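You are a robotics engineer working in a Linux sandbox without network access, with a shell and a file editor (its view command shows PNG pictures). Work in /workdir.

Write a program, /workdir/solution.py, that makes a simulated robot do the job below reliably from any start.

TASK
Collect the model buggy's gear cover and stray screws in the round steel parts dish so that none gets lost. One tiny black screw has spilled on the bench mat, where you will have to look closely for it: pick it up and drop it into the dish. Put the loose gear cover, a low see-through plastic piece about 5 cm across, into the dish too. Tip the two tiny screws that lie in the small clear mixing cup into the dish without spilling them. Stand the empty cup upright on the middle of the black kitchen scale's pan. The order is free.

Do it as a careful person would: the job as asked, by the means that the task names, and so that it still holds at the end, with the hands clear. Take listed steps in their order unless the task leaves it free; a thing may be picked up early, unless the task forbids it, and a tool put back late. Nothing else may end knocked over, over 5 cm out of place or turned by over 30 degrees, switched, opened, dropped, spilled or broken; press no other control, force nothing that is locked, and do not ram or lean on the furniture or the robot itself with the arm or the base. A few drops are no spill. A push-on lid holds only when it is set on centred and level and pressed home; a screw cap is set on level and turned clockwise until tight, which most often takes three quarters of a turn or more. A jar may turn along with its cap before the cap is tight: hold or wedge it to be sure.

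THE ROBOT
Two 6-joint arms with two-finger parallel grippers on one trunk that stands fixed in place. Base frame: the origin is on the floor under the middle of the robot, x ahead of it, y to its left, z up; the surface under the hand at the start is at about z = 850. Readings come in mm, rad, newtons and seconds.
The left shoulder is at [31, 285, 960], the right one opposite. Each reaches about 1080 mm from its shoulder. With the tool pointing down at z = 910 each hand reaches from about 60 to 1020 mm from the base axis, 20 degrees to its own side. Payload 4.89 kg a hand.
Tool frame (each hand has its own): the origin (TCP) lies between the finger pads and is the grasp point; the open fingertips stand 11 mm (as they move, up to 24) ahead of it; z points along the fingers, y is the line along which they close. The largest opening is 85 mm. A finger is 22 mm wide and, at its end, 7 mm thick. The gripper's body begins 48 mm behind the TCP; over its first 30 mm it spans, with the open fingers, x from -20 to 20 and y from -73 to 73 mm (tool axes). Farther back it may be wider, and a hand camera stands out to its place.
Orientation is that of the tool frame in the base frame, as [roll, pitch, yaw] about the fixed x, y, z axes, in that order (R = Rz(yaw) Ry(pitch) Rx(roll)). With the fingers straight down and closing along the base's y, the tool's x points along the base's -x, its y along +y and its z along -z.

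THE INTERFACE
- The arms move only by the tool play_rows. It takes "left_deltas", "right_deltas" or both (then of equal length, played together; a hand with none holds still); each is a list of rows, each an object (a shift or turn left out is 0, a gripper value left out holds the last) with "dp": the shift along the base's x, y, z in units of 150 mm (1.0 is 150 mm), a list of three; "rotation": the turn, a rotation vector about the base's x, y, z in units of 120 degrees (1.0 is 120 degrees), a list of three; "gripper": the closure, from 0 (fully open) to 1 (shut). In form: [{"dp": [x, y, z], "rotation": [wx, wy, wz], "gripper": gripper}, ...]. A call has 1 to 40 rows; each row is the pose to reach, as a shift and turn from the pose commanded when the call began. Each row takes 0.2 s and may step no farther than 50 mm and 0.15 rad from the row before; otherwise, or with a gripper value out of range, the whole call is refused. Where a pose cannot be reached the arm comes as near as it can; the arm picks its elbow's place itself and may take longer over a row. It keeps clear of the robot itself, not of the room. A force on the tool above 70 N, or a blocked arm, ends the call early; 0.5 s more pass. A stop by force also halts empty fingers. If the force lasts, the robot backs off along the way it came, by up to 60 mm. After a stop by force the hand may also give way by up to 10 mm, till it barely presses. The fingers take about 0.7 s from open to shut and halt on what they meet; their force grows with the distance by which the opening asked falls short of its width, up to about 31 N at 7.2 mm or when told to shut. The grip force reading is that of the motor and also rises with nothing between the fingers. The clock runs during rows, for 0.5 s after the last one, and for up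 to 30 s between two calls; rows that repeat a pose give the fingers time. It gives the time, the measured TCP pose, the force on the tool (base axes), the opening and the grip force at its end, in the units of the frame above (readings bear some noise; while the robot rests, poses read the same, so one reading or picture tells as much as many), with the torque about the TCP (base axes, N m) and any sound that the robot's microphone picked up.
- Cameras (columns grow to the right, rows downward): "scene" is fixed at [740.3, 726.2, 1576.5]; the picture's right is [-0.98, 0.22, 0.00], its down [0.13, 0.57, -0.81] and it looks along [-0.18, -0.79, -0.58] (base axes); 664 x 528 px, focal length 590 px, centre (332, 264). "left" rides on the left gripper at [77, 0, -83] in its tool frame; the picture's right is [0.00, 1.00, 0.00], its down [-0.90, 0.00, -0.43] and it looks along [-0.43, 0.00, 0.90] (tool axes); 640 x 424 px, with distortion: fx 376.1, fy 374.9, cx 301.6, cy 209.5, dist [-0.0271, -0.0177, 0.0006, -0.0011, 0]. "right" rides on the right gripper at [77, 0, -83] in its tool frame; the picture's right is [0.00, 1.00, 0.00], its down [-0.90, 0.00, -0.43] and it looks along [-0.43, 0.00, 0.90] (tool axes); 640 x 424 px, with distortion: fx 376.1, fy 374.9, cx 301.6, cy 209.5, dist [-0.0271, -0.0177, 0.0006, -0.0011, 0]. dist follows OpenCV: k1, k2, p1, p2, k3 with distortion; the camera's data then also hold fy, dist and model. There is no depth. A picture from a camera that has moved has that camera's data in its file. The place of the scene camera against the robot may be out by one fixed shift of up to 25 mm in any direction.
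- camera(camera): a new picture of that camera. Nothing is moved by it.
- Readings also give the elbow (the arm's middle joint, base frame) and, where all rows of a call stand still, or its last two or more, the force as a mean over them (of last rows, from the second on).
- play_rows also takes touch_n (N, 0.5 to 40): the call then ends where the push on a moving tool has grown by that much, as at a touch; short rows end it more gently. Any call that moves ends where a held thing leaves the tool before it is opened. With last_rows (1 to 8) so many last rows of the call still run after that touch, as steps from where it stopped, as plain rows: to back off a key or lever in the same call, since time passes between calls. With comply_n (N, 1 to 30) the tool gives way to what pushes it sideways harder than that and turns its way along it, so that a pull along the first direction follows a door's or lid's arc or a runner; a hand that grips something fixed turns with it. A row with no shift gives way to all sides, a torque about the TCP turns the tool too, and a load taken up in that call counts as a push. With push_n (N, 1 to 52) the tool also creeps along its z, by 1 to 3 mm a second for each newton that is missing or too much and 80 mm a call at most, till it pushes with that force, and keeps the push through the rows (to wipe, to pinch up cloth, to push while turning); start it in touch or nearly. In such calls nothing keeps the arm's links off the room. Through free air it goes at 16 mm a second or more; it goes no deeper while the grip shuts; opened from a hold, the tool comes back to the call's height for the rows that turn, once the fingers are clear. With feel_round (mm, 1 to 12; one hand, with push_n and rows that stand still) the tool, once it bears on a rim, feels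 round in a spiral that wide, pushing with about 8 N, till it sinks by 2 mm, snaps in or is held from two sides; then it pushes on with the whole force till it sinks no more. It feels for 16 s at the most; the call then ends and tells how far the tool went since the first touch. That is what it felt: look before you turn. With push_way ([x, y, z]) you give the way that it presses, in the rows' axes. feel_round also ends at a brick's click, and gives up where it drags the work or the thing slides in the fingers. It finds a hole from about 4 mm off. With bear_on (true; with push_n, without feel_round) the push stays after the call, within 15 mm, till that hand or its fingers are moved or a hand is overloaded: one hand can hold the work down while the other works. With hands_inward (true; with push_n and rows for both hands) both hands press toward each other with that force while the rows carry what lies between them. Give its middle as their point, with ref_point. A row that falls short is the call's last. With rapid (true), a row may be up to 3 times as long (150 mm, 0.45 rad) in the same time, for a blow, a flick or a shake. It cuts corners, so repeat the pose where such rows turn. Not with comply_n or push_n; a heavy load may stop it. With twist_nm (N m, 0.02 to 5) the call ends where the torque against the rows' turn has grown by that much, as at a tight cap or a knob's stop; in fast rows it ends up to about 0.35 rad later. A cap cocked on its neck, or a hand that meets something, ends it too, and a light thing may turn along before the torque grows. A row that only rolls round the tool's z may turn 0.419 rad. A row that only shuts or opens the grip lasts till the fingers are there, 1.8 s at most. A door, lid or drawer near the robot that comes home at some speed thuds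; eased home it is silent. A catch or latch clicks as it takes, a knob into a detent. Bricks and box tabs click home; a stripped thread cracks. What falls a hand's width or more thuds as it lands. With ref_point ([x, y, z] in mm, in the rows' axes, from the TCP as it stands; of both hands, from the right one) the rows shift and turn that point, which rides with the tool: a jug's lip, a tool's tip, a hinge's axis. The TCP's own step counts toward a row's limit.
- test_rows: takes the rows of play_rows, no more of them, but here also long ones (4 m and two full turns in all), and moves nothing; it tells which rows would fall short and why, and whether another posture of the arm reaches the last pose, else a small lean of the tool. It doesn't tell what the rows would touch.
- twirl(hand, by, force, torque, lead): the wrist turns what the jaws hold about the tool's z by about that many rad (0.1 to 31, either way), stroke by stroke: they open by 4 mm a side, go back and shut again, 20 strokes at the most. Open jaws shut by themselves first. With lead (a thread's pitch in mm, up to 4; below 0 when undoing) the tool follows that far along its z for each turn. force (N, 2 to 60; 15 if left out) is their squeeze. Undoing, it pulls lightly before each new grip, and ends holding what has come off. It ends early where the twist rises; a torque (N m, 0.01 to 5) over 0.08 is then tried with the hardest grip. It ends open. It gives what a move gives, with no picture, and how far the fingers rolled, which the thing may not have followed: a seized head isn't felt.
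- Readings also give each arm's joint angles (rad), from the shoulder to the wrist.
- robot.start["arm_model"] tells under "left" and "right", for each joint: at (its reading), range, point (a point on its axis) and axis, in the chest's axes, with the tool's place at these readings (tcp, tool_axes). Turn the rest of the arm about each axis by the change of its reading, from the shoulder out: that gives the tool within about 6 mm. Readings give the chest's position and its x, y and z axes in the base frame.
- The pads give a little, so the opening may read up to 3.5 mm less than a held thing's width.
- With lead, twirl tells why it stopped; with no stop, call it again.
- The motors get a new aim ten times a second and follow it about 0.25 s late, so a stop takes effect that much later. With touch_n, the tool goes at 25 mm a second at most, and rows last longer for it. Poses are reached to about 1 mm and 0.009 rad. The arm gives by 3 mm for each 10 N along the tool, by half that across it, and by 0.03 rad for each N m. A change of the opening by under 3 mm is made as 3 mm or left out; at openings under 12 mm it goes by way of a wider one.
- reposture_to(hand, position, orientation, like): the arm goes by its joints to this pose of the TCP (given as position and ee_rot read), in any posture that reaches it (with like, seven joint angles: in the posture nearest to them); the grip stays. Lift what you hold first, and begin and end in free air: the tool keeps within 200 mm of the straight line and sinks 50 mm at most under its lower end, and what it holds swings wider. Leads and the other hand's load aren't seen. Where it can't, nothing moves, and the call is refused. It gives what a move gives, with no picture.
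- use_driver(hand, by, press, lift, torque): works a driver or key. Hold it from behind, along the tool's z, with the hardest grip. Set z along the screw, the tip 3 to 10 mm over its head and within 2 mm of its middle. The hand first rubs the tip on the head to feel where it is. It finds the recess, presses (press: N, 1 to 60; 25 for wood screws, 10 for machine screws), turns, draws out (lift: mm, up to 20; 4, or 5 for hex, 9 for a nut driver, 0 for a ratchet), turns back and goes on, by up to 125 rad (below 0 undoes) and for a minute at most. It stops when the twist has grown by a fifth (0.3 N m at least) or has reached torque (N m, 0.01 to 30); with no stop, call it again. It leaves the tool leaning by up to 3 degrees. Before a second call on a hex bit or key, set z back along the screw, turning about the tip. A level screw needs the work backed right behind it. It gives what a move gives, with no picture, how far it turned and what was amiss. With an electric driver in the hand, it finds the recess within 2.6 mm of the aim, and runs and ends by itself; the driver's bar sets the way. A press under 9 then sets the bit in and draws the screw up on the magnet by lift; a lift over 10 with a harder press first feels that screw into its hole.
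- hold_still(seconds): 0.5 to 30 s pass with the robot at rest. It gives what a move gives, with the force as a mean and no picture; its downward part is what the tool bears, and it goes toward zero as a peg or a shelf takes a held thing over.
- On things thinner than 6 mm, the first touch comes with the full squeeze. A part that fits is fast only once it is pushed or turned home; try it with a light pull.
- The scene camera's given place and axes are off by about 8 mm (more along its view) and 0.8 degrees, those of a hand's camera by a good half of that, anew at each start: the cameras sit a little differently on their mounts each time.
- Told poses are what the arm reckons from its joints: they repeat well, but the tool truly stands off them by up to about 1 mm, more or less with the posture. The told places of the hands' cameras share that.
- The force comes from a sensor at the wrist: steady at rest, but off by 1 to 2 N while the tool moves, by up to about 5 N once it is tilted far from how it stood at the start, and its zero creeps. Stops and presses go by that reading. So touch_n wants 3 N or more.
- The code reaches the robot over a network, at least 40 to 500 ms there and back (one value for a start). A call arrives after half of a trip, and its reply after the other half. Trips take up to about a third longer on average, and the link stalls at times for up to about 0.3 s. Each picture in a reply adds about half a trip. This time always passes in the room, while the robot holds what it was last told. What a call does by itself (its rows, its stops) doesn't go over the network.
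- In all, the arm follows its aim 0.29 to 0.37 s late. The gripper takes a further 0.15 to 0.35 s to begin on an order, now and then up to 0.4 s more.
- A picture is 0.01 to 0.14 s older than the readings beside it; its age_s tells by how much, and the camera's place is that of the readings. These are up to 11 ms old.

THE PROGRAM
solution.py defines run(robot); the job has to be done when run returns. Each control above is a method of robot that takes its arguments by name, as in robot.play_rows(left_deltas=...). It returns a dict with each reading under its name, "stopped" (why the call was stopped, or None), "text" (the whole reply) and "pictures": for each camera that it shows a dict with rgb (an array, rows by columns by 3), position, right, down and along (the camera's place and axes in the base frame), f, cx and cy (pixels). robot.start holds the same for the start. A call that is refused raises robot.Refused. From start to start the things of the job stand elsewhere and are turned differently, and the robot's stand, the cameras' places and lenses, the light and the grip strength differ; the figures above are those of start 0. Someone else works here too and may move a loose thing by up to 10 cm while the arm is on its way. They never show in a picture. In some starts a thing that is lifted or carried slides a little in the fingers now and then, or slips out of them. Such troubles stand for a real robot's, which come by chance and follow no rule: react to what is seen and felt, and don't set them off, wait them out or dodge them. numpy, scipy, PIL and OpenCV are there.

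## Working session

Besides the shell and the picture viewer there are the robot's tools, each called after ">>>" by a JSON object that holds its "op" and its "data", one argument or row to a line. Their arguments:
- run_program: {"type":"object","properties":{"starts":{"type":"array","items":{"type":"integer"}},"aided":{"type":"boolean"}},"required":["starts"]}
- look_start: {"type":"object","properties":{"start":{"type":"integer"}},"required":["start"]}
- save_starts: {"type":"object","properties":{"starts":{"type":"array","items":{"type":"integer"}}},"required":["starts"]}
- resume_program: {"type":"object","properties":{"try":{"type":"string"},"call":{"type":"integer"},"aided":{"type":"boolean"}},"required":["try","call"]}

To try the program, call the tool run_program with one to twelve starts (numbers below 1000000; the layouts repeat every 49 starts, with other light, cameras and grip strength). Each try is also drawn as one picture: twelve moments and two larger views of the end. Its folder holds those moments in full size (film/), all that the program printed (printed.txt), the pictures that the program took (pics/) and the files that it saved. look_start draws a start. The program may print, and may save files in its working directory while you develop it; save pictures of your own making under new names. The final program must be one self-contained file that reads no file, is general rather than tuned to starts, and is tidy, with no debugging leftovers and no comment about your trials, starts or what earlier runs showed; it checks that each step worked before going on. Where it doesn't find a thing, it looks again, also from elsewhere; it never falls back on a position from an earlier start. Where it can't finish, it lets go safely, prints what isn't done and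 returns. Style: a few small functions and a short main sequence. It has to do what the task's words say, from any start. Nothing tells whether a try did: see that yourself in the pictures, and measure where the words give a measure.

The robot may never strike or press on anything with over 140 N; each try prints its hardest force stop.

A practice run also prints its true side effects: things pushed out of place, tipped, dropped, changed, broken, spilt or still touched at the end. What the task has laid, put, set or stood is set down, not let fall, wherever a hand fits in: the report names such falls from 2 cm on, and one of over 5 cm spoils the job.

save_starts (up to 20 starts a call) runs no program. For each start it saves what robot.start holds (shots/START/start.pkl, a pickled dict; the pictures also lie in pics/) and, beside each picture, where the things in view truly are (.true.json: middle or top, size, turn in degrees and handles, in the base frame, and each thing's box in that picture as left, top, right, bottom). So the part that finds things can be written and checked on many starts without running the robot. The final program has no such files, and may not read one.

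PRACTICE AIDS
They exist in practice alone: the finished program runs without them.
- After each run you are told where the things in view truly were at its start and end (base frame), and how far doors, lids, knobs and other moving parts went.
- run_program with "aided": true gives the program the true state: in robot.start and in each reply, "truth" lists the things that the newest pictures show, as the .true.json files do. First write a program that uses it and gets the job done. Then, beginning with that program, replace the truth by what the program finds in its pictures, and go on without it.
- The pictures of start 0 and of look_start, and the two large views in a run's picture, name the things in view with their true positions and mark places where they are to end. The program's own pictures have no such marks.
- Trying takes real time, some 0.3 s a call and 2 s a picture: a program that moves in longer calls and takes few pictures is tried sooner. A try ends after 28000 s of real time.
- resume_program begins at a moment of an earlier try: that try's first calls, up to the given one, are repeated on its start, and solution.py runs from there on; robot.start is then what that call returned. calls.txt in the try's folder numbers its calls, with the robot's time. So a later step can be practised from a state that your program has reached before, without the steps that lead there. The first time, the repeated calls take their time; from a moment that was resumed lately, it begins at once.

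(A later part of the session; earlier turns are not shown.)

View /workdir/dev/m.png

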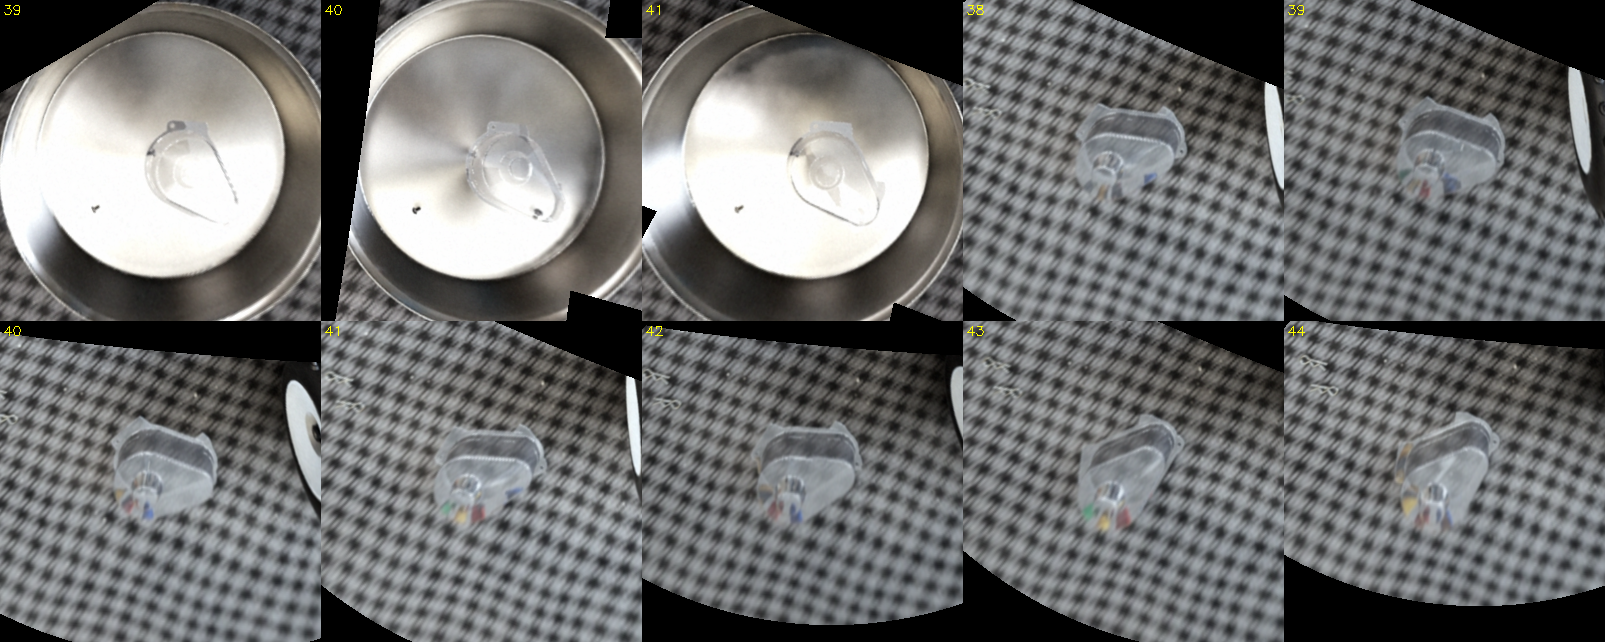

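```bash
cd /workdir; wc -l dev/sol.py; sed -n 1,330p dev/sol.py
```

```text
847 dev/sol.py
"""Collect the stray screws and the gear cover in the parts dish, and stand the cup on the scale.

Lengths are in mm and angles in rad. A hand's pose is [x, y, z, heading, lean]: at lean 0 the
fingers point down and close across the heading; a lean swings their tips toward the heading.
Things are found by the way in which they hide or veil the weave of the bench mat.
"""
from collections import Counter, namedtuple
from contextlib import suppress
from functools import cached_property
from itertools import combinations, zip_longest

import cv2
import numpy as np
from scipy import ndimage as ndi
from scipy.optimize import least_squares
from scipy.spatial.transform import Rotation as Rot

MAT = 850.0
WEAVE = np.array([[0.0269, 0.0806], [0.0806, -0.0269]])  # the mat's checks, in cycles per mm
DISH_FLOOR, DISH_RIM, PAN_HEIGHT, CUP_HEIGHT = 14, 42, 18, 55  # above the mat
PAN_AHEAD = 18  # the pan's middle from the scale's, away from the display
CAMERA = np.array([77.0, 0.0, -83.0])  # in the tool frame
CUP_LEAN, POUR_TILT, LYING = np.radians([50, 123, 84])  # the hand's lean at an upright cup; tilts of the cup
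FAINT, CLEAR = 1.25, 2.9  # scores of a speck that may be a screw
OPEN, CELL, UP = 85.2, 2.0, np.array([0, 0, 1.0, 0, 0])
SURVEY = [(400, 390, 1130, 0), (560, 390, 1130, 0.3), (720, 390, 1130, 0), (860, 370, 1130, -0.3),
          (850, 130, 1130, -0.5), (720, 130, 1130, -0.3), (600, 130, 1130, -0.25), (560, 130, 1130, -0.25),
          (560, 130, 1130, 0), (540, 90, 1070, 0), (520, 130, 1070, 0.3), (400, 130, 1130, -0.3)]

# How a thing is held: the tool point that comes to it, that point's height, the opening before
# the grip and in it, the widths that prove a sound hold, and the radius of the load.
Grip = namedtuple('Grip', 'name point height wide tight widths bulk')
SCREW = Grip('screw', (9.6, 0, 24.3), 1, 18, 0, (1.8, 5.4), 5)
CUP = Grip('cup', (0, 0, 3), 37, 70, 37, (38.5, 52), 45)
FALLEN_CUP = Grip('cup', (0, 0, 11), 21, 70, 35, (36.5, 52), 45)
COVER = Grip('cover', (0, 0, 22.5), 2, 70, 25, (27.5, 60), 35)


class Mishap(Exception):
    """A step went wrong and has to be begun again."""


class Missing(Mishap):
    """A thing was not found, so the whole bench has to be looked over again."""


class Places(dict):
    def __missing__(self, name):
        raise Missing(f'the {name} was not found')


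# ---------------------------------------------------------------- geometry

def unit(angle):
    return np.array([np.cos(angle), np.sin(angle)])


def distance(a, b):
    return np.linalg.norm(np.asarray(a)[..., :2] - np.asarray(b)[..., :2], axis=-1)


def tool_axes(heading, lean):
    return Rot.from_euler('yz', [-lean, heading]).as_matrix() @ np.diag([-1.0, 1.0, -1.0])


def grid(centre, half, step):
    spans = [np.arange(-h, h + step / 2, step) + c for c, h in zip(centre, np.broadcast_to(half, 2))]
    return np.stack(np.meshgrid(*spans, indexing='ij'), -1)


CHART, FINE_CHART = (grid((700, -50), (460, 600), step) for step in (CELL, 1))  # the mapped part of the bench
PATCH = grid((0, 0), 170, CELL)  # the ground of a template


def chart_value(layer, points):
    cells = np.moveaxis(points[..., :2] - CHART[0, 0], -1, 0) / CELL
    return ndi.map_coordinates(layer, cells, order=0, mode='nearest')


def ring(inner, outer, points=PATCH):
    return (distance(points, (0, 0)) >= inner) & (distance(points, (0, 0)) <= outer)


def box(length, width, angle, points=PATCH):
    along, across = points @ unit(angle), points @ unit(angle + np.pi / 2)
    return (np.abs(along) <= length / 2) & (np.abs(across) <= width / 2)


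def oval(length, width, angle):
    return np.hypot(PATCH @ unit(angle) / length, PATCH @ unit(angle + np.pi / 2) / width) <= 0.5


def subdivide(poses, step, turn):
    """The way from the first pose through the others, in steps of limited shift and turn."""
    way = []
    for a, b in zip(poses, poses[1:]):
        count = max(np.linalg.norm((b - a)[:3]) / step, np.linalg.norm((b - a)[3:]) / turn, 1)
        way += list(np.linspace(a, b, int(np.ceil(count)) + 1)[1:])
    return way


def gripper_outline(opening):
    """Points on the fingers, their links, the palm, the camera and the wrist, in the tool frame."""
    tip, half = np.interp(opening, [17, 42, 68, 85], [24.3, 22.2, 16.8, 11.1]), opening / 2
    parts = [((-11, 0, 11), (half, half + 9), tip), ((-11, 11), (half, half + 20), tip - 36),
             ((-20, 0, 20), (0, 25, 45, 62 + opening / 8), tip - 58), ((-56, -30, 30), (0, 25), -84),
             ((65, 88), (0, 22), -85), ((100,), (0, 22), -106), ((-60, 0, 60), (0, 30, 60), -200)]
    return np.array([(x, side * y, z) for xs, ys, z in parts for x in xs for y in ys for side in (1, -1)])


# ---------------------------------------------------------------- pictures

def blur(image, sigma):
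    return cv2.GaussianBlur(image.astype(np.float32), (0, 0), sigma)


def local_mean(image, where, sigma):
    return blur(image * where, sigma) / (blur(where, sigma) + 1e-9)


def over(layer, region):
    """The mean of a layer under a template's region, for every place of the template."""
    return cv2.filter2D(layer, -1, region / region.sum(), borderType=cv2.BORDER_CONSTANT)


def peaks(score, points, least, apart):
    """The places of a score's local maxima, best first."""
    top = (score == ndi.maximum_filter(score, apart)) & (score > least)
    return list(points[top][np.argsort(-score[top])])


class View:
    """A hand camera's picture. `mount` corrects the camera's place: a shift, and a turn times 500."""

    def __init__(self, picture, mount, opening, bulk):
        self.picture, self.mount = picture, mount
        v, u = np.indices(picture['rgb'].shape[:2])
        side, gap = np.abs(u - picture['cx']), 1.55 * opening - 12
        fingers = (v > 240) & (side > gap) & (side < gap + 85 + 1.6 * (v - 240))
        self.free = ~fingers & (np.hypot(side, v - 327) >= 3.7 * bulk)

    def frame(self, mount=None):
        mount = self.mount if mount is None else mount
        axes = np.array([self.picture[key] for key in ('right', 'down', 'along')], float).T
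        return self.picture['position'] + axes @ mount[:3], axes @ Rot.from_rotvec(mount[3:] / 500).as_matrix()

    def flat(self, points, height=0):
        """The log colours of a level grid of points, and which of them are seen."""
        (eye, axes), lens = self.frame(), self.picture
        drop, step = eye[2] - MAT - height, points[1, 0, 0] - points[0, 0, 0]
        x, y, z = np.moveaxis((points - eye[:2]) @ axes[:2] - drop * axes[2], -1, 0)
        x, y = x / np.maximum(z, 1), y / np.maximum(z, 1)
        k1, k2, p1, p2, k3 = lens['dist']
        r2 = np.minimum(x * x + y * y, 2)
        gain = 1 + r2 * (k1 + r2 * (k2 + r2 * k3))
        u = (x * gain + 2 * p1 * x * y + p2 * (r2 + 2 * x * x)) * lens['f'] + lens['cx']
        v = (y * gain + 2 * p2 * x * y + p1 * (r2 + 2 * y * y)) * lens['fy'] + lens['cy']
        source = np.dstack([blur(lens['rgb'], max(150 * step / drop, 0.3)), self.free])
        flat = cv2.remap(source, u.astype(np.float32), v.astype(np.float32), cv2.INTER_LINEAR)
        return np.log(flat[..., :3] + 15), (flat[..., 3] > 0.99) & (r2 < 2) & (distance(points, eye) < 1.9 * drop)

    def relief(self, points):
        """The fine light and shade on the mat, and where it is seen."""
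        rgb, seen = self.flat(points)
        grey, step = rgb.mean(2), points[1, 0, 0] - points[0, 0, 0]
        return (grey - local_mean(grey, seen, 6 / step)) * seen, seen

    @cached_property
    def layers(self):
        """For each cell of the chart: is it seen, bare mat, veiled by clear plastic, bright?"""
        rgb, seen = self.flat(CHART)
        grey, relief = rgb.mean(2), self.relief(CHART)[0]

        def mean(image, mm=4.5, where=seen):
            return local_mean(image, where, mm / CELL)

        waves = [2 * np.pi * CHART @ k for k in WEAVE]
        weave = np.minimum(*[np.hypot(mean(relief * np.cos(w)), mean(relief * np.sin(w))) for w in waves])
        purity = 2 * weave / np.sqrt(mean(relief ** 2) + 1e-4)
        mat = ndi.minimum_filter((purity > 0.75) & seen, 5)
        mat &= weave > 0.85 * mean(weave, 40, mat)
        woven = weave > 0.68 * mean(weave, 30, mat)
        lift = mean(grey) - mean(grey, 30, mat)
        tint = np.hypot(*[mean(hue, 3) - mean(hue, 30, mat) for hue in np.moveaxis(np.diff(rgb), -1, 0)])
        kinds = [seen, woven & (purity > 0.62), ~woven & (lift > 0.08) & (tint < 0.16), lift > 0.4]
        return (np.dstack(kinds) & ndi.minimum_filter(seen, 5)[..., None]).astype(np.uint8)

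    def layers_at(self, height):
        """The layers as they lie behind the points of a level plane."""
        eye = self.frame()[0]
        zoom = 1 - height / (eye[2] - MAT)
        row, column = (1 - zoom) * (eye[:2] - CHART[0, 0]) / CELL
        return cv2.warpAffine(self.layers, np.array([[zoom, 0, column], [0, zoom, row]]), CHART.shape[1::-1])


def calibrate(views):
    """Fit a camera's mount so that the weave lies alike in all its views, from near pairs to far."""
    mount, corners = views[0].mount, np.argwhere(np.ones((46, 60)))[:, ::-1].astype(np.float32) * 10

    def apart(a, b):
        (p, s), (q, t) = a.frame(), b.frame()
        return np.linalg.norm(p - q) + 300 * Rot.from_matrix(s @ t.T).magnitude()

    def rays(view, cells):
        eye, axes = view.frame()
        return (np.c_[CHART[0, 0] + CELL * cells[:, ::-1], np.full(len(cells), MAT)] - eye) @ axes

    def landing(view, directions, trial):
        eye, axes = view.frame(trial)
        directions = directions @ axes.T
        return eye[:2] + directions[:, :2] * (MAT - eye[2]) / directions[:, 2:]

    def misfit(change):
        trial = mount + change
        gaps = [(landing(a, p, trial) - landing(b, q, trial)).ravel() for a, b, p, q in pairs]
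        return np.concatenate(gaps + [0.05 * trial])

    mount[:] = 0
    for reach in (105, 180, 270, 340):
        pairs, reliefs = [], {view: view.relief(CHART) for view in views}
        for a, b in (pair for pair in combinations(views, 2) if apart(*pair) < reach):
            shared = ndi.minimum_filter(reliefs[a][1] & reliefs[b][1], 19)
            p = corners[shared[:460:10, :600:10].ravel()]
            if len(p) > 10:
                images = [np.clip(128 + 150 * reliefs[view][0], 0, 255).astype(np.uint8) for view in (a, b)]
                q, found, error = cv2.calcOpticalFlowPyrLK(*images, p, None, winSize=(17, 17), maxLevel=0)
                good = (found[:, 0] > 0) & (error[:, 0] < 14)
                pairs.append((a, b, rays(a, p[good]), rays(b, q[good])))
        fit = least_squares(misfit, np.zeros(6), bounds=(-30 - mount, 30 - mount), loss='cauchy', f_scale=0.5)
        mount += 0.999 * fit.x
    if np.median(np.abs(fit.fun)) > 0.8:
        raise Mishap('the views of the mat do not fit together')


def level(views, height):
    """The views' vote, from -1 to 1, on a level plane: is a point filled, veiled, bright?"""
    seen, bare, veiled, bright = np.moveaxis(sum(v.layers_at(height).astype(np.float32) for v in views), -1, 0)
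    return np.array([seen - 2 * bare, 2 * veiled - seen, 2 * bright - seen]) / np.maximum(seen, 1)


def skyline(views):
    """How high things may stand in each cell: up to where some view sees bare mat behind them."""
    standing = np.array([~np.any([v.layers_at(h)[..., 1] for v in views], 0) for h in range(0, 240, 6)])
    tops = 6.0 * np.logical_and.accumulate(standing).sum(0)
    tops[:np.argmax(np.mean(tops == 0, 1) > 0.3) + 3] = 1  # before the bench's edge: nothing stands, but no mat lies
    return tops


# ---------------------------------------------------------------- finding things

def match_dish(views):
    filled, bright = level(views, DISH_RIM)[0], level(views, DISH_FLOOR)[2]
    yield (over(filled, ring(62, 80)) - over(filled, ring(82, 96)) + over(bright, ring(0, 58))) / 3, 0


def match_scale(views):
    filled = level(views, PAN_HEIGHT)[0]
    for angle in np.radians(range(-90, 90, 5)):
        yield (over(filled, box(226, 176, angle)) - over(filled, box(256, 206, angle) & ~box(230, 180, angle))) / 2, angle


def match_cup(views):
    (filled, mouth, _), foot = level(views, CUP_HEIGHT - 2), level(views, 4)[1]
    yield (over(mouth, ring(0, 22)) + over(foot, ring(0, 16)) - over(filled, ring(25, 35))) / 3, 0


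def match_cover(views):
    filled, veiled, _ = level(views, 8)
    for angle in np.radians(range(-90, 90, 15)):
        inside, around = oval(56, 40, angle), oval(80, 64, angle) & ~oval(62, 46, angle)
        yield (over(filled + veiled, inside) - over(filled, around)) / 3, angle


# For each thing: its templates, the least score from close by, the range to look from, and the aims along the heading.
THINGS = {'dish': (match_dish, 0.33, 225, [0]), 'scale': (match_scale, 0.7, 380, [-55, 55]),
          'cup': (match_cup, 0.65, 195, [0]), 'cover': (match_cover, 0.66, 170, [0])}


def find(name, views, allowed):
    """A thing's [x, y, angle] at its best match in the allowed cells, or None."""
    match, least = THINGS[name][:2]
    least = 0.5 if len(views) > 2 else least
    score, angle = max(((score * allowed, angle) for score, angle in match(views)), key=lambda m: m[0].max())
    return np.r_[peaks(score, CHART, least, 9)[0], angle] if score.max() > least else None


def pan_way(scale, views):
    """The pan lies off the scale's middle, away from the display, which is bright in every view."""
    bright = level(views, PAN_HEIGHT)[2] > 0.7
    ends = [way * unit(scale[2]) for way in (1, -1)]
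    display = [bright[box(24, 56, scale[2], CHART - scale[:2] + 80 * end)].mean() for end in ends]
    return ends[int(display[1] > display[0] + 0.1)]


def without_weave(relief, bare, step):
    """Flatten the peaks that the bare mat's pattern makes in a relief's spectrum."""
    def smooth(spectrum, width):
        return ndi.gaussian_filter(spectrum, width * step * np.array(bare.shape), mode='wrap')

    power = smooth(np.abs(np.fft.fft2(relief * blur(bare, 4 / step) ** 2)) ** 2, 0.008) + 1e-9
    gain = np.minimum(1, 1.2 * np.exp(smooth(np.log(power), 0.05)) / power)
    return np.fft.ifft2(np.fft.fft2(relief) * gain).real


def oddness(view, points, earlier=None):
    """What is left of a view without the weave, or without an earlier view, as multiples of the usual rest."""
    relief, seen = view.relief(points)
    step, bare = points[1, 0, 0] - points[0, 0, 0], chart_value(view.layers[..., 1], points) > 0
    if not bare.any():
        return 0 * relief, bare
    rest = without_weave(relief, bare, step) if earlier is None else relief - earlier.relief(points)[0]
    return rest / (np.median(np.abs(rest[bare])) + 1e-9), ndi.minimum_filter(seen, int(12 / step), mode='constant')


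def screws_on_mat(views, points, least, earlier=()):
    """Small, mostly dark specks that stand out from bare mat all round them, best first."""
    step, speck, stir, count = points[1, 0, 0] - points[0, 0, 0], 0, 0, 0
    for view, before in zip_longest(views, earlier):
        rest, seen = oddness(view, points, before)
        speck += seen * np.log(blur(rest ** 2 * np.where(rest < 0, 1, 0.3), 1.3 / step) + 1)
        stir += seen * np.log(blur(rest ** 2, 1.3 / step) + 1)
        count += seen
    enough, count = count > len(views) // 10, np.maximum(count, 1)
    around = cv2.dilate(np.where(enough, stir / count, 4), ring(6.5, 10, grid((0, 0), 10, step)).astype(np.uint8))
    score = np.exp((speck / count - np.maximum(around, 2.5)) / 2)
    bare = np.all([chart_value(over(level(group, 0)[0], ring(10, 20)), points) < -0.3 for group in (views, earlier) if group], 0)
    return peaks(score * bare * enough, points, least, int(12 / step))


def screws_on_floor(view, centre, radius, height):
```

```bash
cd /workdir; sed -n 331,840p dev/sol.py
```

```text
    """Round dark spots on the light floor of the dish or the cup."""
    points = grid(centre, radius + 8, 0.5)
    grey = view.flat(points, height)[0].mean(2)
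    xx, yy, xy = (2.8 ** 2 * ndi.gaussian_filter(grey, 2.8, order) for order in ((2, 0), (0, 2), (1, 1)))
    hollow = (xx + yy) / 2 - np.hypot((xx - yy) / 2, xy)
    return peaks(hollow * (distance(points, centre) < radius), points, 0.11, 11)


def cup_outline(eye, angle, tilt):
    """The bands just inside and outside the outline of a cup at the origin, as an eye sees it 24 mm up."""
    cone = [[*(r * unit(t)), z] for r, z in ((17, -27.5), (22.5, 27.5)) for t in np.arange(0, 6.3, 0.2)]
    body = Rot.from_euler('yz', [tilt, angle]).apply(cone)
    shade = eye[:2] + (body[:, :2] - eye[:2]) * (eye[2] - 24) / (eye[2] - body[:, 2:] + body[:, 2].min())
    hull = cv2.convexHull(np.round(8 * (shade[:, ::-1] + 56)).astype(np.int32))
    inside = cv2.fillConvexPoly(np.zeros((113, 113), np.uint8), hull, 1, shift=3) > 0
    return inside & ~ndi.binary_erosion(inside, iterations=3), ~inside & ndi.binary_dilation(inside, iterations=3)


def cup_lie(views, near, floor):
    """The score, the [x, y, angle of the mouth] and the tilt at which a light cup best fits the views."""
    points, fits = grid(near, 110, 1), []
    flats = [view.flat(points, floor + 24) for view in views]
    greys = [np.where(seen, rgb.mean(2), np.median(rgb[seen])) for rgb, seen in flats]
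    for angle, tilt in [(0, 0), (0, np.pi)] + [(angle, LYING) for angle in np.radians(range(0, 360, 10))]:
        bands = [cup_outline(view.frame()[0] - [*near[:2], MAT + floor], angle, tilt) for view in views]
        score = np.mean([over(grey, inner) - over(grey, outer) for grey, (inner, outer) in zip(greys, bands)], 0)
        score *= distance(points, near) < 55
        fits.append((score.max(), np.r_[points.reshape(-1, 2)[score.argmax()], angle], tilt))
    return max(fits, key=lambda fit: fit[0])


def cover_in_dish(view, dish):
    """Whether fine edges enclose a patch of the cover's size on the dish's smooth floor."""
    points = grid(dish, 64, 0.5)
    grey = view.flat(points, DISH_FLOOR + 4)[0].mean(2)
    edges = (blur(np.abs(blur(grey, 1) - blur(grey, 2)), 1) > 0.012) & (distance(points, dish) < 55)
    patches = ndi.label(ndi.binary_fill_holes(ndi.binary_closing(edges, iterations=3)))[0]
    return np.bincount(patches.ravel())[1:].max(initial=0) / 4 > 700


# ---------------------------------------------------------------- moving

class Hand:
    def __init__(self, robot, name, side, places):
        self.robot, self.name, self.side, self.places = robot, name, side, places
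        self.base, self.mount = np.array([60.0, 420.0 * side]), np.zeros(6)
        self.load = self.taken_at = None
        self.read(robot.start)

    def read(self, reply):
        self.axes = Rot.from_euler('xyz', reply[self.name + '_ee_rot']).as_matrix()
        heading = np.arctan2(-self.axes[0, 1], self.axes[1, 1])
        lean = np.arctan2(self.axes[:2, 2] @ unit(heading), -self.axes[2, 2])
        self.pose = np.r_[reply[self.name + '_position'], heading, lean]
        self.opening = reply[self.name + '_grip_width']

    @property
    def bulk(self):
        return self.load.bulk if self.load else 0

    def look(self):
        picture = self.robot.camera(camera=self.name)['pictures'][self.name]
        return View(picture, self.mount, self.opening, self.bulk)

    def outward(self, point):
        return np.arctan2(point[1] - self.base[1], point[0] - self.base[0])

    def reaches(self, pose):
        """Whether upper arm and forearm span the way from the shoulder to the wrist."""
        z = tool_axes(*pose[3:])[:, 2]
        wrist = pose[:3] - 242 * z
        radius = max(distance(wrist, self.base), 128)
        tilt = np.arctan2(z[:2] @ unit(self.outward(wrist) + self.side * np.arcsin(127 / radius)), -z[2])
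        return np.hypot(np.sqrt(radius ** 2 - 127 ** 2) - 100 * np.cos(tilt), wrist[2] - 960 - 100 * np.sin(tilt)) < 806

    def leaned(self, pose):
        """The pose with as much more lean as the arm needs to reach it."""
        pose = np.array(pose, float)
        while not self.reaches(pose) and pose[4] < 0.7:
            pose[4] += 0.02
        return pose

    def row(self, pose):
        rotation = Rot.from_matrix(tool_axes(*pose[3:]) @ self.axes.T).as_rotvec()
        return {'dp': list((pose - self.pose)[:3] / 150), 'rotation': list(rotation / np.radians(120))}

    def play(self, rows, **limits):
        """Play rows and tell whether they ended at a touch; any other stop is a mishap."""
        try:
            reply = self.robot.play_rows(**{self.name + '_deltas': rows}, **limits)
        except self.robot.Refused as refusal:
            raise Mishap(f'a move was refused: {refusal}') from None
        self.read(reply)
        stop = reply['stopped'] or ''
        if self.load and ('left the tool' in stop or self.opening < self.load.widths[0] - 1):
            raise Mishap(f'the {self.unload()} slipped out of the fingers')
        if stop and 'as was asked' not in stop:
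            raise Mishap(stop)
        return bool(stop)

    def move(self, *way, step=40, turn=0.12, **limits):
        """Go along straight lines through poses; True if a touch ended the move."""
        for slack in (0.2, 3, 3, 3, 4):
            if all(np.linalg.norm((pose - self.pose) * [1, 1, 1, 50, 50]) < slack for pose in way):
                return False
            poses = subdivide([self.pose, *way], step, turn)
            rows = [self.row(pose) for pose in poses[:38]]
            if self.play(rows + rows[-1:], **limits):
                return True
            way = poses[38:] or poses[-1:]
        raise Mishap('the arm cannot reach its place')

    def unload(self):
        """Take the load to lie under the fingers from now on, and give its name."""
        grip, self.load = self.load, None
        self.places[grip.name] = np.r_[(self.pose[:3] + self.axes @ grip.point)[:2], 0]
        return grip.name

    def set_opening(self, opening):
        self.play([{'gripper': 1 - opening / OPEN}] * 4)


class Bench:
    """The two hands, and what is known of the things on the bench."""

    def __init__(self, robot):
        self.places, self.grabs = Places(), Counter()
        self.hands = [Hand(robot, 'left', 1, self.places), Hand(robot, 'right', -1, self.places)]
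        self.surveys, self.tops = [], np.zeros(CHART.shape[:2])
        self.possible = {name: np.ones(CHART.shape[:2], bool) for name in THINGS}
        self.screws, self.poured = [], False

    def survey(self):
        """Picture the whole bench from above with both hands, and map it."""
        views = []
        for hand in self.hands:
            self.park()
            for x, y, z, heading in SURVEY:
                hand.move(hand.leaned([x, y * hand.side, z, heading * hand.side, 0]))
                views.append(hand.look())
            calibrate(views[-len(SURVEY):])
        self.surveys.append(views)
        self.tops = skyline(views)
        kept = {'cup': self.places['cup']} if self.floor('cup') else {}
        self.places.clear()
        self.places.update(kept)
        for name in THINGS:
            if name in kept or self.sight(name, views):
                self.tops[self.footprint(name, 14)] = 0

    def sight(self, name, views, near=(0, 0), radius=np.inf):
        """Note where the views show a thing, apart from the others; False if they don't show it."""
        allowed = self.possible[name] & (distance(CHART, near) < radius)
        if name in ('cup', 'cover'):
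            for other in self.places.keys() - {name, 'screw'}:
                allowed &= ~self.footprint(other, 10)
        place = find(name, views, allowed)
        if place is not None:
            self.places[name] = place
        return place is not None

    def near(self, name, other, margin=0):
        """Whether a thing is thought to lie on another one, or within a margin of it."""
        return {name, other} <= self.places.keys() and chart_value(self.footprint(other, margin), self.places[name][None])[0]

    def floor(self, name):
        return PAN_HEIGHT if self.near(name, 'scale') else 0

    def footprint(self, name, margin=0):
        place = self.places[name]
        if name == 'scale':
            return box(220 + 2 * margin, 170 + 2 * margin, place[2], CHART - place[:2])
        return distance(CHART, place) < margin + {'dish': 76, 'cup': 23, 'cover': 26}[name]

    def heights(self, spread, without=()):
        """The height of all that stands on the mat, widened by a spread."""
        tops = self.tops.copy()
        for name, top in (('scale', PAN_HEIGHT + 3), ('cover', 20), ('dish', DISH_RIM), ('cup', CUP_HEIGHT + self.floor('cup'))):
            if name in self.places and name not in without:
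                tops[self.footprint(name)] = top
        return MAT + cv2.dilate(tops, ring(0, spread, grid((0, 0), spread, CELL)).astype(np.uint8))

    def hand_for(self, *points):
        """The hand that is nearer to the points; the other one is parked."""
        hand = min(self.hands, key=lambda h: max(distance(p, h.base) for p in points))
        self.park(but=hand)
        return hand

    def park(self, but=None):
        for hand in self.hands:
            home = np.array([260, 540 * hand.side, 1200, 0, 0], float)
            if hand is not but and distance(hand.pose, home) > 10:
                self.hover(hand, home)

    def hover(self, hand, goal):
        """Go across to the goal or to a point above it, clear of all things; a load stays low."""
        heights, outline = self.heights(16), gripper_outline(hand.opening)
        via = [self.detour(hand.pose, goal)] if hand.load and distance(hand.pose, goal) > 150 else []
        way = np.array([hand.pose, *subdivide([hand.pose, *via, goal], 10, 0.04)])
        safe = np.array([pose[2] - clearance(pose, outline, heights) + 20 + hand.bulk / 3 for pose in way])
        if hand.load:
            way[:, 2] = np.maximum(ndi.maximum_filter(safe, 9), min(hand.pose[2], goal[2]))
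        else:
            way[:, 2] = np.maximum(safe.max(), way[:, 2])
        if way[0, 2] > hand.pose[2] + 5:
            hand.move(hand.leaned(way[0]))
        hand.move(*map(hand.leaned, way[::-3][::-1]))

    def detour(self, start, goal):
        """A pose to carry a thing by, so that it stays over bare mat as far as it can."""
        cluttered, middle = (self.heights(24) > MAT).astype(float), (start + goal) / 2
        points, parts = grid(middle[:2], 150, 25).reshape(-1, 2), np.linspace(0, 1, 40)[:, None, None]
        cost = sum(distance(points, end) * (1 + 5 * chart_value(cluttered, end[:2] + parts * (points - end[:2])).mean(0))
                   for end in (start, goal))
        return np.r_[points[np.argmin(cost)], middle[2:]]

    def look_at(self, hand, point, reach, turn=0.0):
        """Picture a point of the mat from about `reach` mm above, or from higher where things stand."""
        heights, heading = self.heights(16), hand.outward(point) + turn
        slant = 0.16 if hand.bulk > 20 else 0.25
        eye = CAMERA + np.array([-np.sin(slant), 0, np.cos(slant)]) * np.arange(reach, 500, 20)[:, None]
        poses = [aimed(hand, np.r_[point[:2], MAT], tool_point, heading) for tool_point in eye]
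        clear = [p for p in poses if hand.reaches(p) and clearance(p, gripper_outline(hand.opening), heights) > 12 + hand.bulk / 2]
        if not clear:
            raise Mishap('there is no room to look from')
        self.hover(hand, clear[0])
        hand.move(clear[0])
        return hand.look()

    def locate(self, hand, name, turn=0.0):
        """Look at a thing from close by until it is seen where it was thought to be."""
        reach, aims = THINGS[name][2:]
        for side in turn + np.array([0, 0.3, -0.3, 0.15, -0.15]):
            thought = self.places[name]
            views = [self.look_at(hand, thought[:2] + aim * unit(hand.outward(thought) + side), reach, side) for aim in aims]
            if not self.sight(name, views, thought, 130):
                self.search(hand, name, thought)
            elif distance(self.places[name], thought) < 9:
                return views[-1]
        self.possible[name] &= distance(CHART, thought) > 20
        raise Missing(f'the {name} is not seen clearly')

    def search(self, hand, name, near):
        """Look for a thing from higher up and from three sides of a point."""
        aims = [near[:2] + 70 * unit(hand.outward(near) + side) for side in (-1.6, np.pi, 1.6)]
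        if not self.sight(name, [self.look_at(hand, aim, 340) for aim in aims], near, 220):
            raise Missing(f'the {name} is not where it was looked for')


def clearance(pose, outline, heights):
    points = pose[:3] + outline @ tool_axes(*pose[3:]).T
    return np.min(points[:, 2] - chart_value(heights, points))


def aimed(hand, point, tool_point, heading, lean=0.0):
    """The pose with the least lean that brings a point of the tool to a point of the room."""
    while True:
        pose = np.r_[point - tool_axes(heading, lean) @ tool_point, heading, lean]
        if hand.reaches(pose) or lean > 0.7:
            return pose
        lean += 0.02


def grip_pose(bench, hand, grip, place, floor=0, lean=0.0):
    """The pose to hold a thing at a place that leaves the hand most room, and is best turned to it."""
    maps, poses = [bench.heights(spread, without=[grip.name]) for spread in (4, 10, 18, 28)], []
    for turn in np.radians(range(-90, 91, 10)):
        pose = aimed(hand, np.r_[place[:2], MAT + floor + grip.height], grip.point, hand.outward(place) + turn, lean)
        if grip is COVER:
            pose[2] += 11 * np.sin(pose[4])
        if grip is SCREW:  # leaning pads come down to the mat only near their corner; level ones do all along
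            pose[:3] += tool_axes(*pose[3:])[:, 0] * np.clip(0.3 / max(np.sin(pose[4]), 1e-3) - 1.2, 0, grip.point[0])
        room = [clearance(pose, gripper_outline(grip.wide), heights) - 8 * (grip is CUP) for heights in maps]
        askew = 0 if grip.name == 'cup' else abs(np.sin(pose[3] - place[2]))
        if hand.reaches(pose):
            poses.append((-np.minimum(room, 0).sum() + 60 * pose[4] + 4 * abs(turn) + 10 * askew, pose))
    if not poses:
        raise Mishap(f'the {grip.name} is out of reach')
    return min(poses, key=lambda entry: entry[0])[1]


def pick_up(bench, hand, grip, pose):
    bench.grabs[grip.name] += 1
    bench.hover(hand, pose)
    hand.set_opening(grip.wide)
    if hand.move(pose + (8 if grip is SCREW else 0) * UP, step=5, touch_n=4):
        raise Mishap(f'the fingers met something on their way to the {grip.name}')
    if grip is SCREW:
        hand.move(pose - 6 * UP, step=1.5, touch_n=3)
        hand.move(hand.pose - 0.8 * UP)
    hand.set_opening(grip.tight)
    if not grip.widths[0] < hand.opening < grip.widths[1]:
        raise Mishap(f'the fingers have no sound hold of the {grip.name}')
    hand.load, hand.taken_at = grip, hand.pose
    bench.places.pop(grip.name, None)
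    if grip is not SCREW:  # from now on, look-alikes that have stood on the bench all along are ruled out
        bench.possible[grip.name] &= bench.tops < 12
    hand.move(hand.pose + 6 * UP, step=1.5)


def set_down(bench, hand, pose):
    """Lower what the hand holds until it rests, let go and rise."""
    bench.hover(hand, pose)
    if hand.move(pose + 18 * UP, step=5, touch_n=4):
        raise Mishap(f'the {hand.load.name} met something on its way down')
    hand.move(pose - 16 * UP, step=1.5, touch_n=3)
    let_go(hand)


def let_go(hand):
    if hand.load:
        hand.unload()
    hand.set_opening(min(hand.opening + 16, OPEN))
    hand.move(hand.leaned(hand.pose + 55 * UP), step=15)
    hand.set_opening(OPEN)


def recover(bench):
    """After a mishap: put back what is still held, and clear the hands."""
    for hand in bench.hands:
        if hand.load:
            with suppress(Mishap):
                set_down(bench, hand, hand.taken_at)
        if hand.opening < OPEN - 3:
            with suppress(Mishap):
                let_go(hand)


# ---------------------------------------------------------------- the steps

def count_screws(bench, wanted):
    """Whether the dish shows so many screws, seen from up to three sides."""
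    hand = bench.hand_for(bench.places['dish'])
    for turn in (0, 0.9, -0.9):
        view = bench.look_at(hand, bench.places['dish'], 200, turn) if turn else bench.locate(hand, 'dish')
        bench.screws = screws_on_floor(view, bench.places['dish'], 64, DISH_FLOOR + 2)
        if len(bench.screws) >= wanted:
            return True
    return False


def screw_spots(bench):
    """Where to look closely: where a screw was left, else where the mat has changed or shows a speck."""
    if 'screw' in bench.places:
        yield bench.places['screw'][:2], FAINT
        return
    if len(bench.surveys) > 1:
        yield from ((spot, FAINT) for spot in screws_on_mat(bench.surveys[-1], FINE_CHART, 1.3, bench.surveys[0])[:5])
    yield from ((spot, CLEAR) for spot in screws_on_mat(bench.surveys[-1], FINE_CHART, 0.7)[:5 * len(bench.surveys)])


def seek_screw(bench, hand, spot, least):
    """Where two close views agree on a screw: a clear one, or right at the spot a fainter one."""
    def specks(near, reach, turn):
        points = grid(near, 128, 0.5)
        return screws_on_mat([bench.look_at(hand, near, reach, turn)], points, np.where(distance(points, spot) < 10, least, CLEAR))

    with suppress(Mishap):
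        for speck in specks(spot, 180, 0)[:2]:
            for screw in specks(speck, 145, 0.3):
                if distance(screw, speck) < 6:
                    return screw


def fetch_screw(bench):
    """Find a screw on the mat and drop it into the dish from just above its floor; False if none is found."""
    for spot, least in screw_spots(bench):
        hand = bench.hand_for(spot, bench.places['dish'])
        screw = seek_screw(bench, hand, spot, least)
        if screw is not None:
            break
    else:
        return False
    bench.places['screw'] = np.r_[screw, hand.outward(screw) + (0, 0.7, -0.7)[bench.grabs['screw'] % 3]]
    pick_up(bench, hand, SCREW, grip_pose(bench, hand, SCREW, bench.places['screw']))
    bench.locate(hand, 'dish')
    dish = bench.places['dish']
    point = np.r_[dish[:2] + 22 * unit(hand.outward(dish)), MAT + DISH_FLOOR + 6]
    pose = aimed(hand, point, SCREW.point, hand.outward(dish))
    bench.hover(hand, pose)
    hand.move(pose, step=5, touch_n=4)
    let_go(hand)
    return True


def collect_screw(bench):
    if bench.near('screw', 'dish', 60) and count_screws(bench, 1):
        return
    if not fetch_screw(bench):
        raise Missing('the spilled screw was not found')
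    if not count_screws(bench, 1):
        raise Mishap('the spilled screw is not seen in the dish')


def find_pan(bench, hand):
    bench.locate(hand, 'scale')
    return bench.places['scale'][:2] + PAN_AHEAD * pan_way(bench.places['scale'], bench.surveys[-1])


def view_cup(bench, hand):
    """Look at the cup from two sides, note its place, and give its tilt and the views."""
    near = bench.places['cup']
    views = [bench.look_at(hand, near, 220, turn) for turn in (-0.4, 0.4)]
    score, bench.places['cup'], tilt = cup_lie(views, near, bench.floor('cup'))
    if score < 0.2:
        del bench.places['cup']
        raise Missing('the cup is not where it was left')
    return tilt, views


def turn_cup(bench, hand, tilt):
    """Give a fallen cup a quarter turn: from its mouth onto its side, or from its side onto its foot."""
    place, floor = bench.places['cup'], bench.floor('cup')
    if tilt > LYING:
        pick_up(bench, hand, FALLEN_CUP, grip_pose(bench, hand, FALLEN_CUP, place, floor + 7, CUP_LEAN))
        set_down(bench, hand, grip_pose(bench, hand, FALLEN_CUP, place, floor, CUP_LEAN + LYING - np.pi))
    else:
        heading = hand.outward(place) + np.arctan(np.tan(place[2] - hand.outward(place)))
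        way, point = np.cos(heading - place[2]), np.r_[place[:2], MAT + floor + FALLEN_CUP.height]
        pick_up(bench, hand, FALLEN_CUP, aimed(hand, point, FALLEN_CUP.point, heading, way * (CUP_LEAN - LYING)))
        set_down(bench, hand, grip_pose(bench, hand, FALLEN_CUP, place, floor + 7, way * CUP_LEAN))


def pour(bench, hand):
    """Bring the cup upright over the dish, tip it there with its lip low, and right it again."""
    dish, turn = bench.places['dish'], 1.2 * hand.side
    bench.hover(hand, np.r_[dish[:2], MAT, hand.outward(dish) + turn, CUP_LEAN])
    bench.locate(hand, 'dish', turn)
    dish = bench.places['dish']
    heading = hand.outward(dish) + hand.side * np.pi / 2
    pose = np.r_[dish[:2] - 15 * unit(heading), MAT + 76, heading, CUP_LEAN - POUR_TILT]
    above = np.r_[pose[:2], pose[2] + 40, heading, 0]
    bench.hover(hand, above)
    hand.move(above, np.r_[pose[:4], CUP_LEAN - np.pi / 2], step=20, turn=0.1)
    hand.move(pose, turn=0.05)
    hand.play([{}] * 6)
    bench.poured = True
    hand.move(above, np.r_[above[:4], CUP_LEAN])


def empty_cup(bench):
    hand = bench.hand_for(bench.places['dish'])
    pan = find_pan(bench, hand)
    if not bench.floor('cup'):
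        bench.locate(hand, 'cup')
    tilt = view_cup(bench, hand)[0] if bench.grabs['cup'] else 0
    if tilt:
        turn_cup(bench, hand, tilt)
        raise Mishap('the cup had fallen over')
    pick_up(bench, hand, CUP, grip_pose(bench, hand, CUP, bench.places['cup'], bench.floor('cup'), CUP_LEAN))
    if not bench.poured:
        pour(bench, hand)
    set_down(bench, hand, grip_pose(bench, hand, CUP, pan, PAN_HEIGHT, CUP_LEAN))
    pan = find_pan(bench, hand)
    tilt, views = view_cup(bench, hand)
    if tilt or distance(bench.places['cup'], pan) > 15:
        raise Mishap('the cup does not stand on the middle of the pan')
    if all(screws_on_floor(view, bench.places['cup'][:2], 16, PAN_HEIGHT + 3) for view in views):
        bench.poured = False
        raise Mishap('the cup is not empty')


def check_pour(bench):
    if count_screws(bench, 3):
        return
    bench.survey()
    if fetch_screw(bench):
        raise Mishap('a screw lay on the mat')
    print(f'Only {len(bench.screws)} screws can be told apart in the dish, but none is seen on the mat.')


def holds_cover(bench):
    hand = bench.hand_for(bench.places['dish'])
    view = bench.locate(hand, 'dish')
    dish = bench.places['dish']
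    return cover_in_dish(view, dish) or any(cover_in_dish(bench.look_at(hand, dish, 200, turn), dish) for turn in (0.9, -0.9))


def collect_cover(bench):
    if bench.grabs['cover'] and bench.near('cover', 'dish', 60) and holds_cover(bench):
        return
    hand = bench.hand_for(bench.places['cover'], bench.places['dish'])
    bench.locate(hand, 'cover')
    lean = grip_pose(bench, hand, COVER, bench.places['dish'], DISH_RIM)[4]
    pick_up(bench, hand, COVER, grip_pose(bench, hand, COVER, bench.places['cover'], lean=lean))
    bench.locate(hand, 'dish')
    dish, lean = bench.places['dish'], hand.taken_at[4]
    spots = [dish[:2] + 14 * unit(angle) for angle in np.radians(range(0, 360, 30))]
    spot = max(spots, key=lambda s: min([distance(s, screw) for screw in bench.screws], default=0))
    point = np.r_[spot, MAT + DISH_FLOOR + 2 + 11 * np.sin(lean)]
    set_down(bench, hand, aimed(hand, point, COVER.point, hand.outward(dish), lean))
    if not holds_cover(bench):
        raise Mishap('the cover is not seen in the dish')


def attempt(bench, step, tries=10):
    """Try a step until its own checks pass, with a new survey whenever something is missing."""
    unmapped = not bench.surveys
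    for _ in range(tries):
        try:
            if unmapped:
                bench.survey()
                unmapped = False
            return step(bench)
        except Mishap as mishap:
            print(f'{step.__name__}: {mishap}')
            unmapped |= isinstance(mishap, Missing)
            recover(bench)
    print(f'Not done: {step.__name__}.')
```

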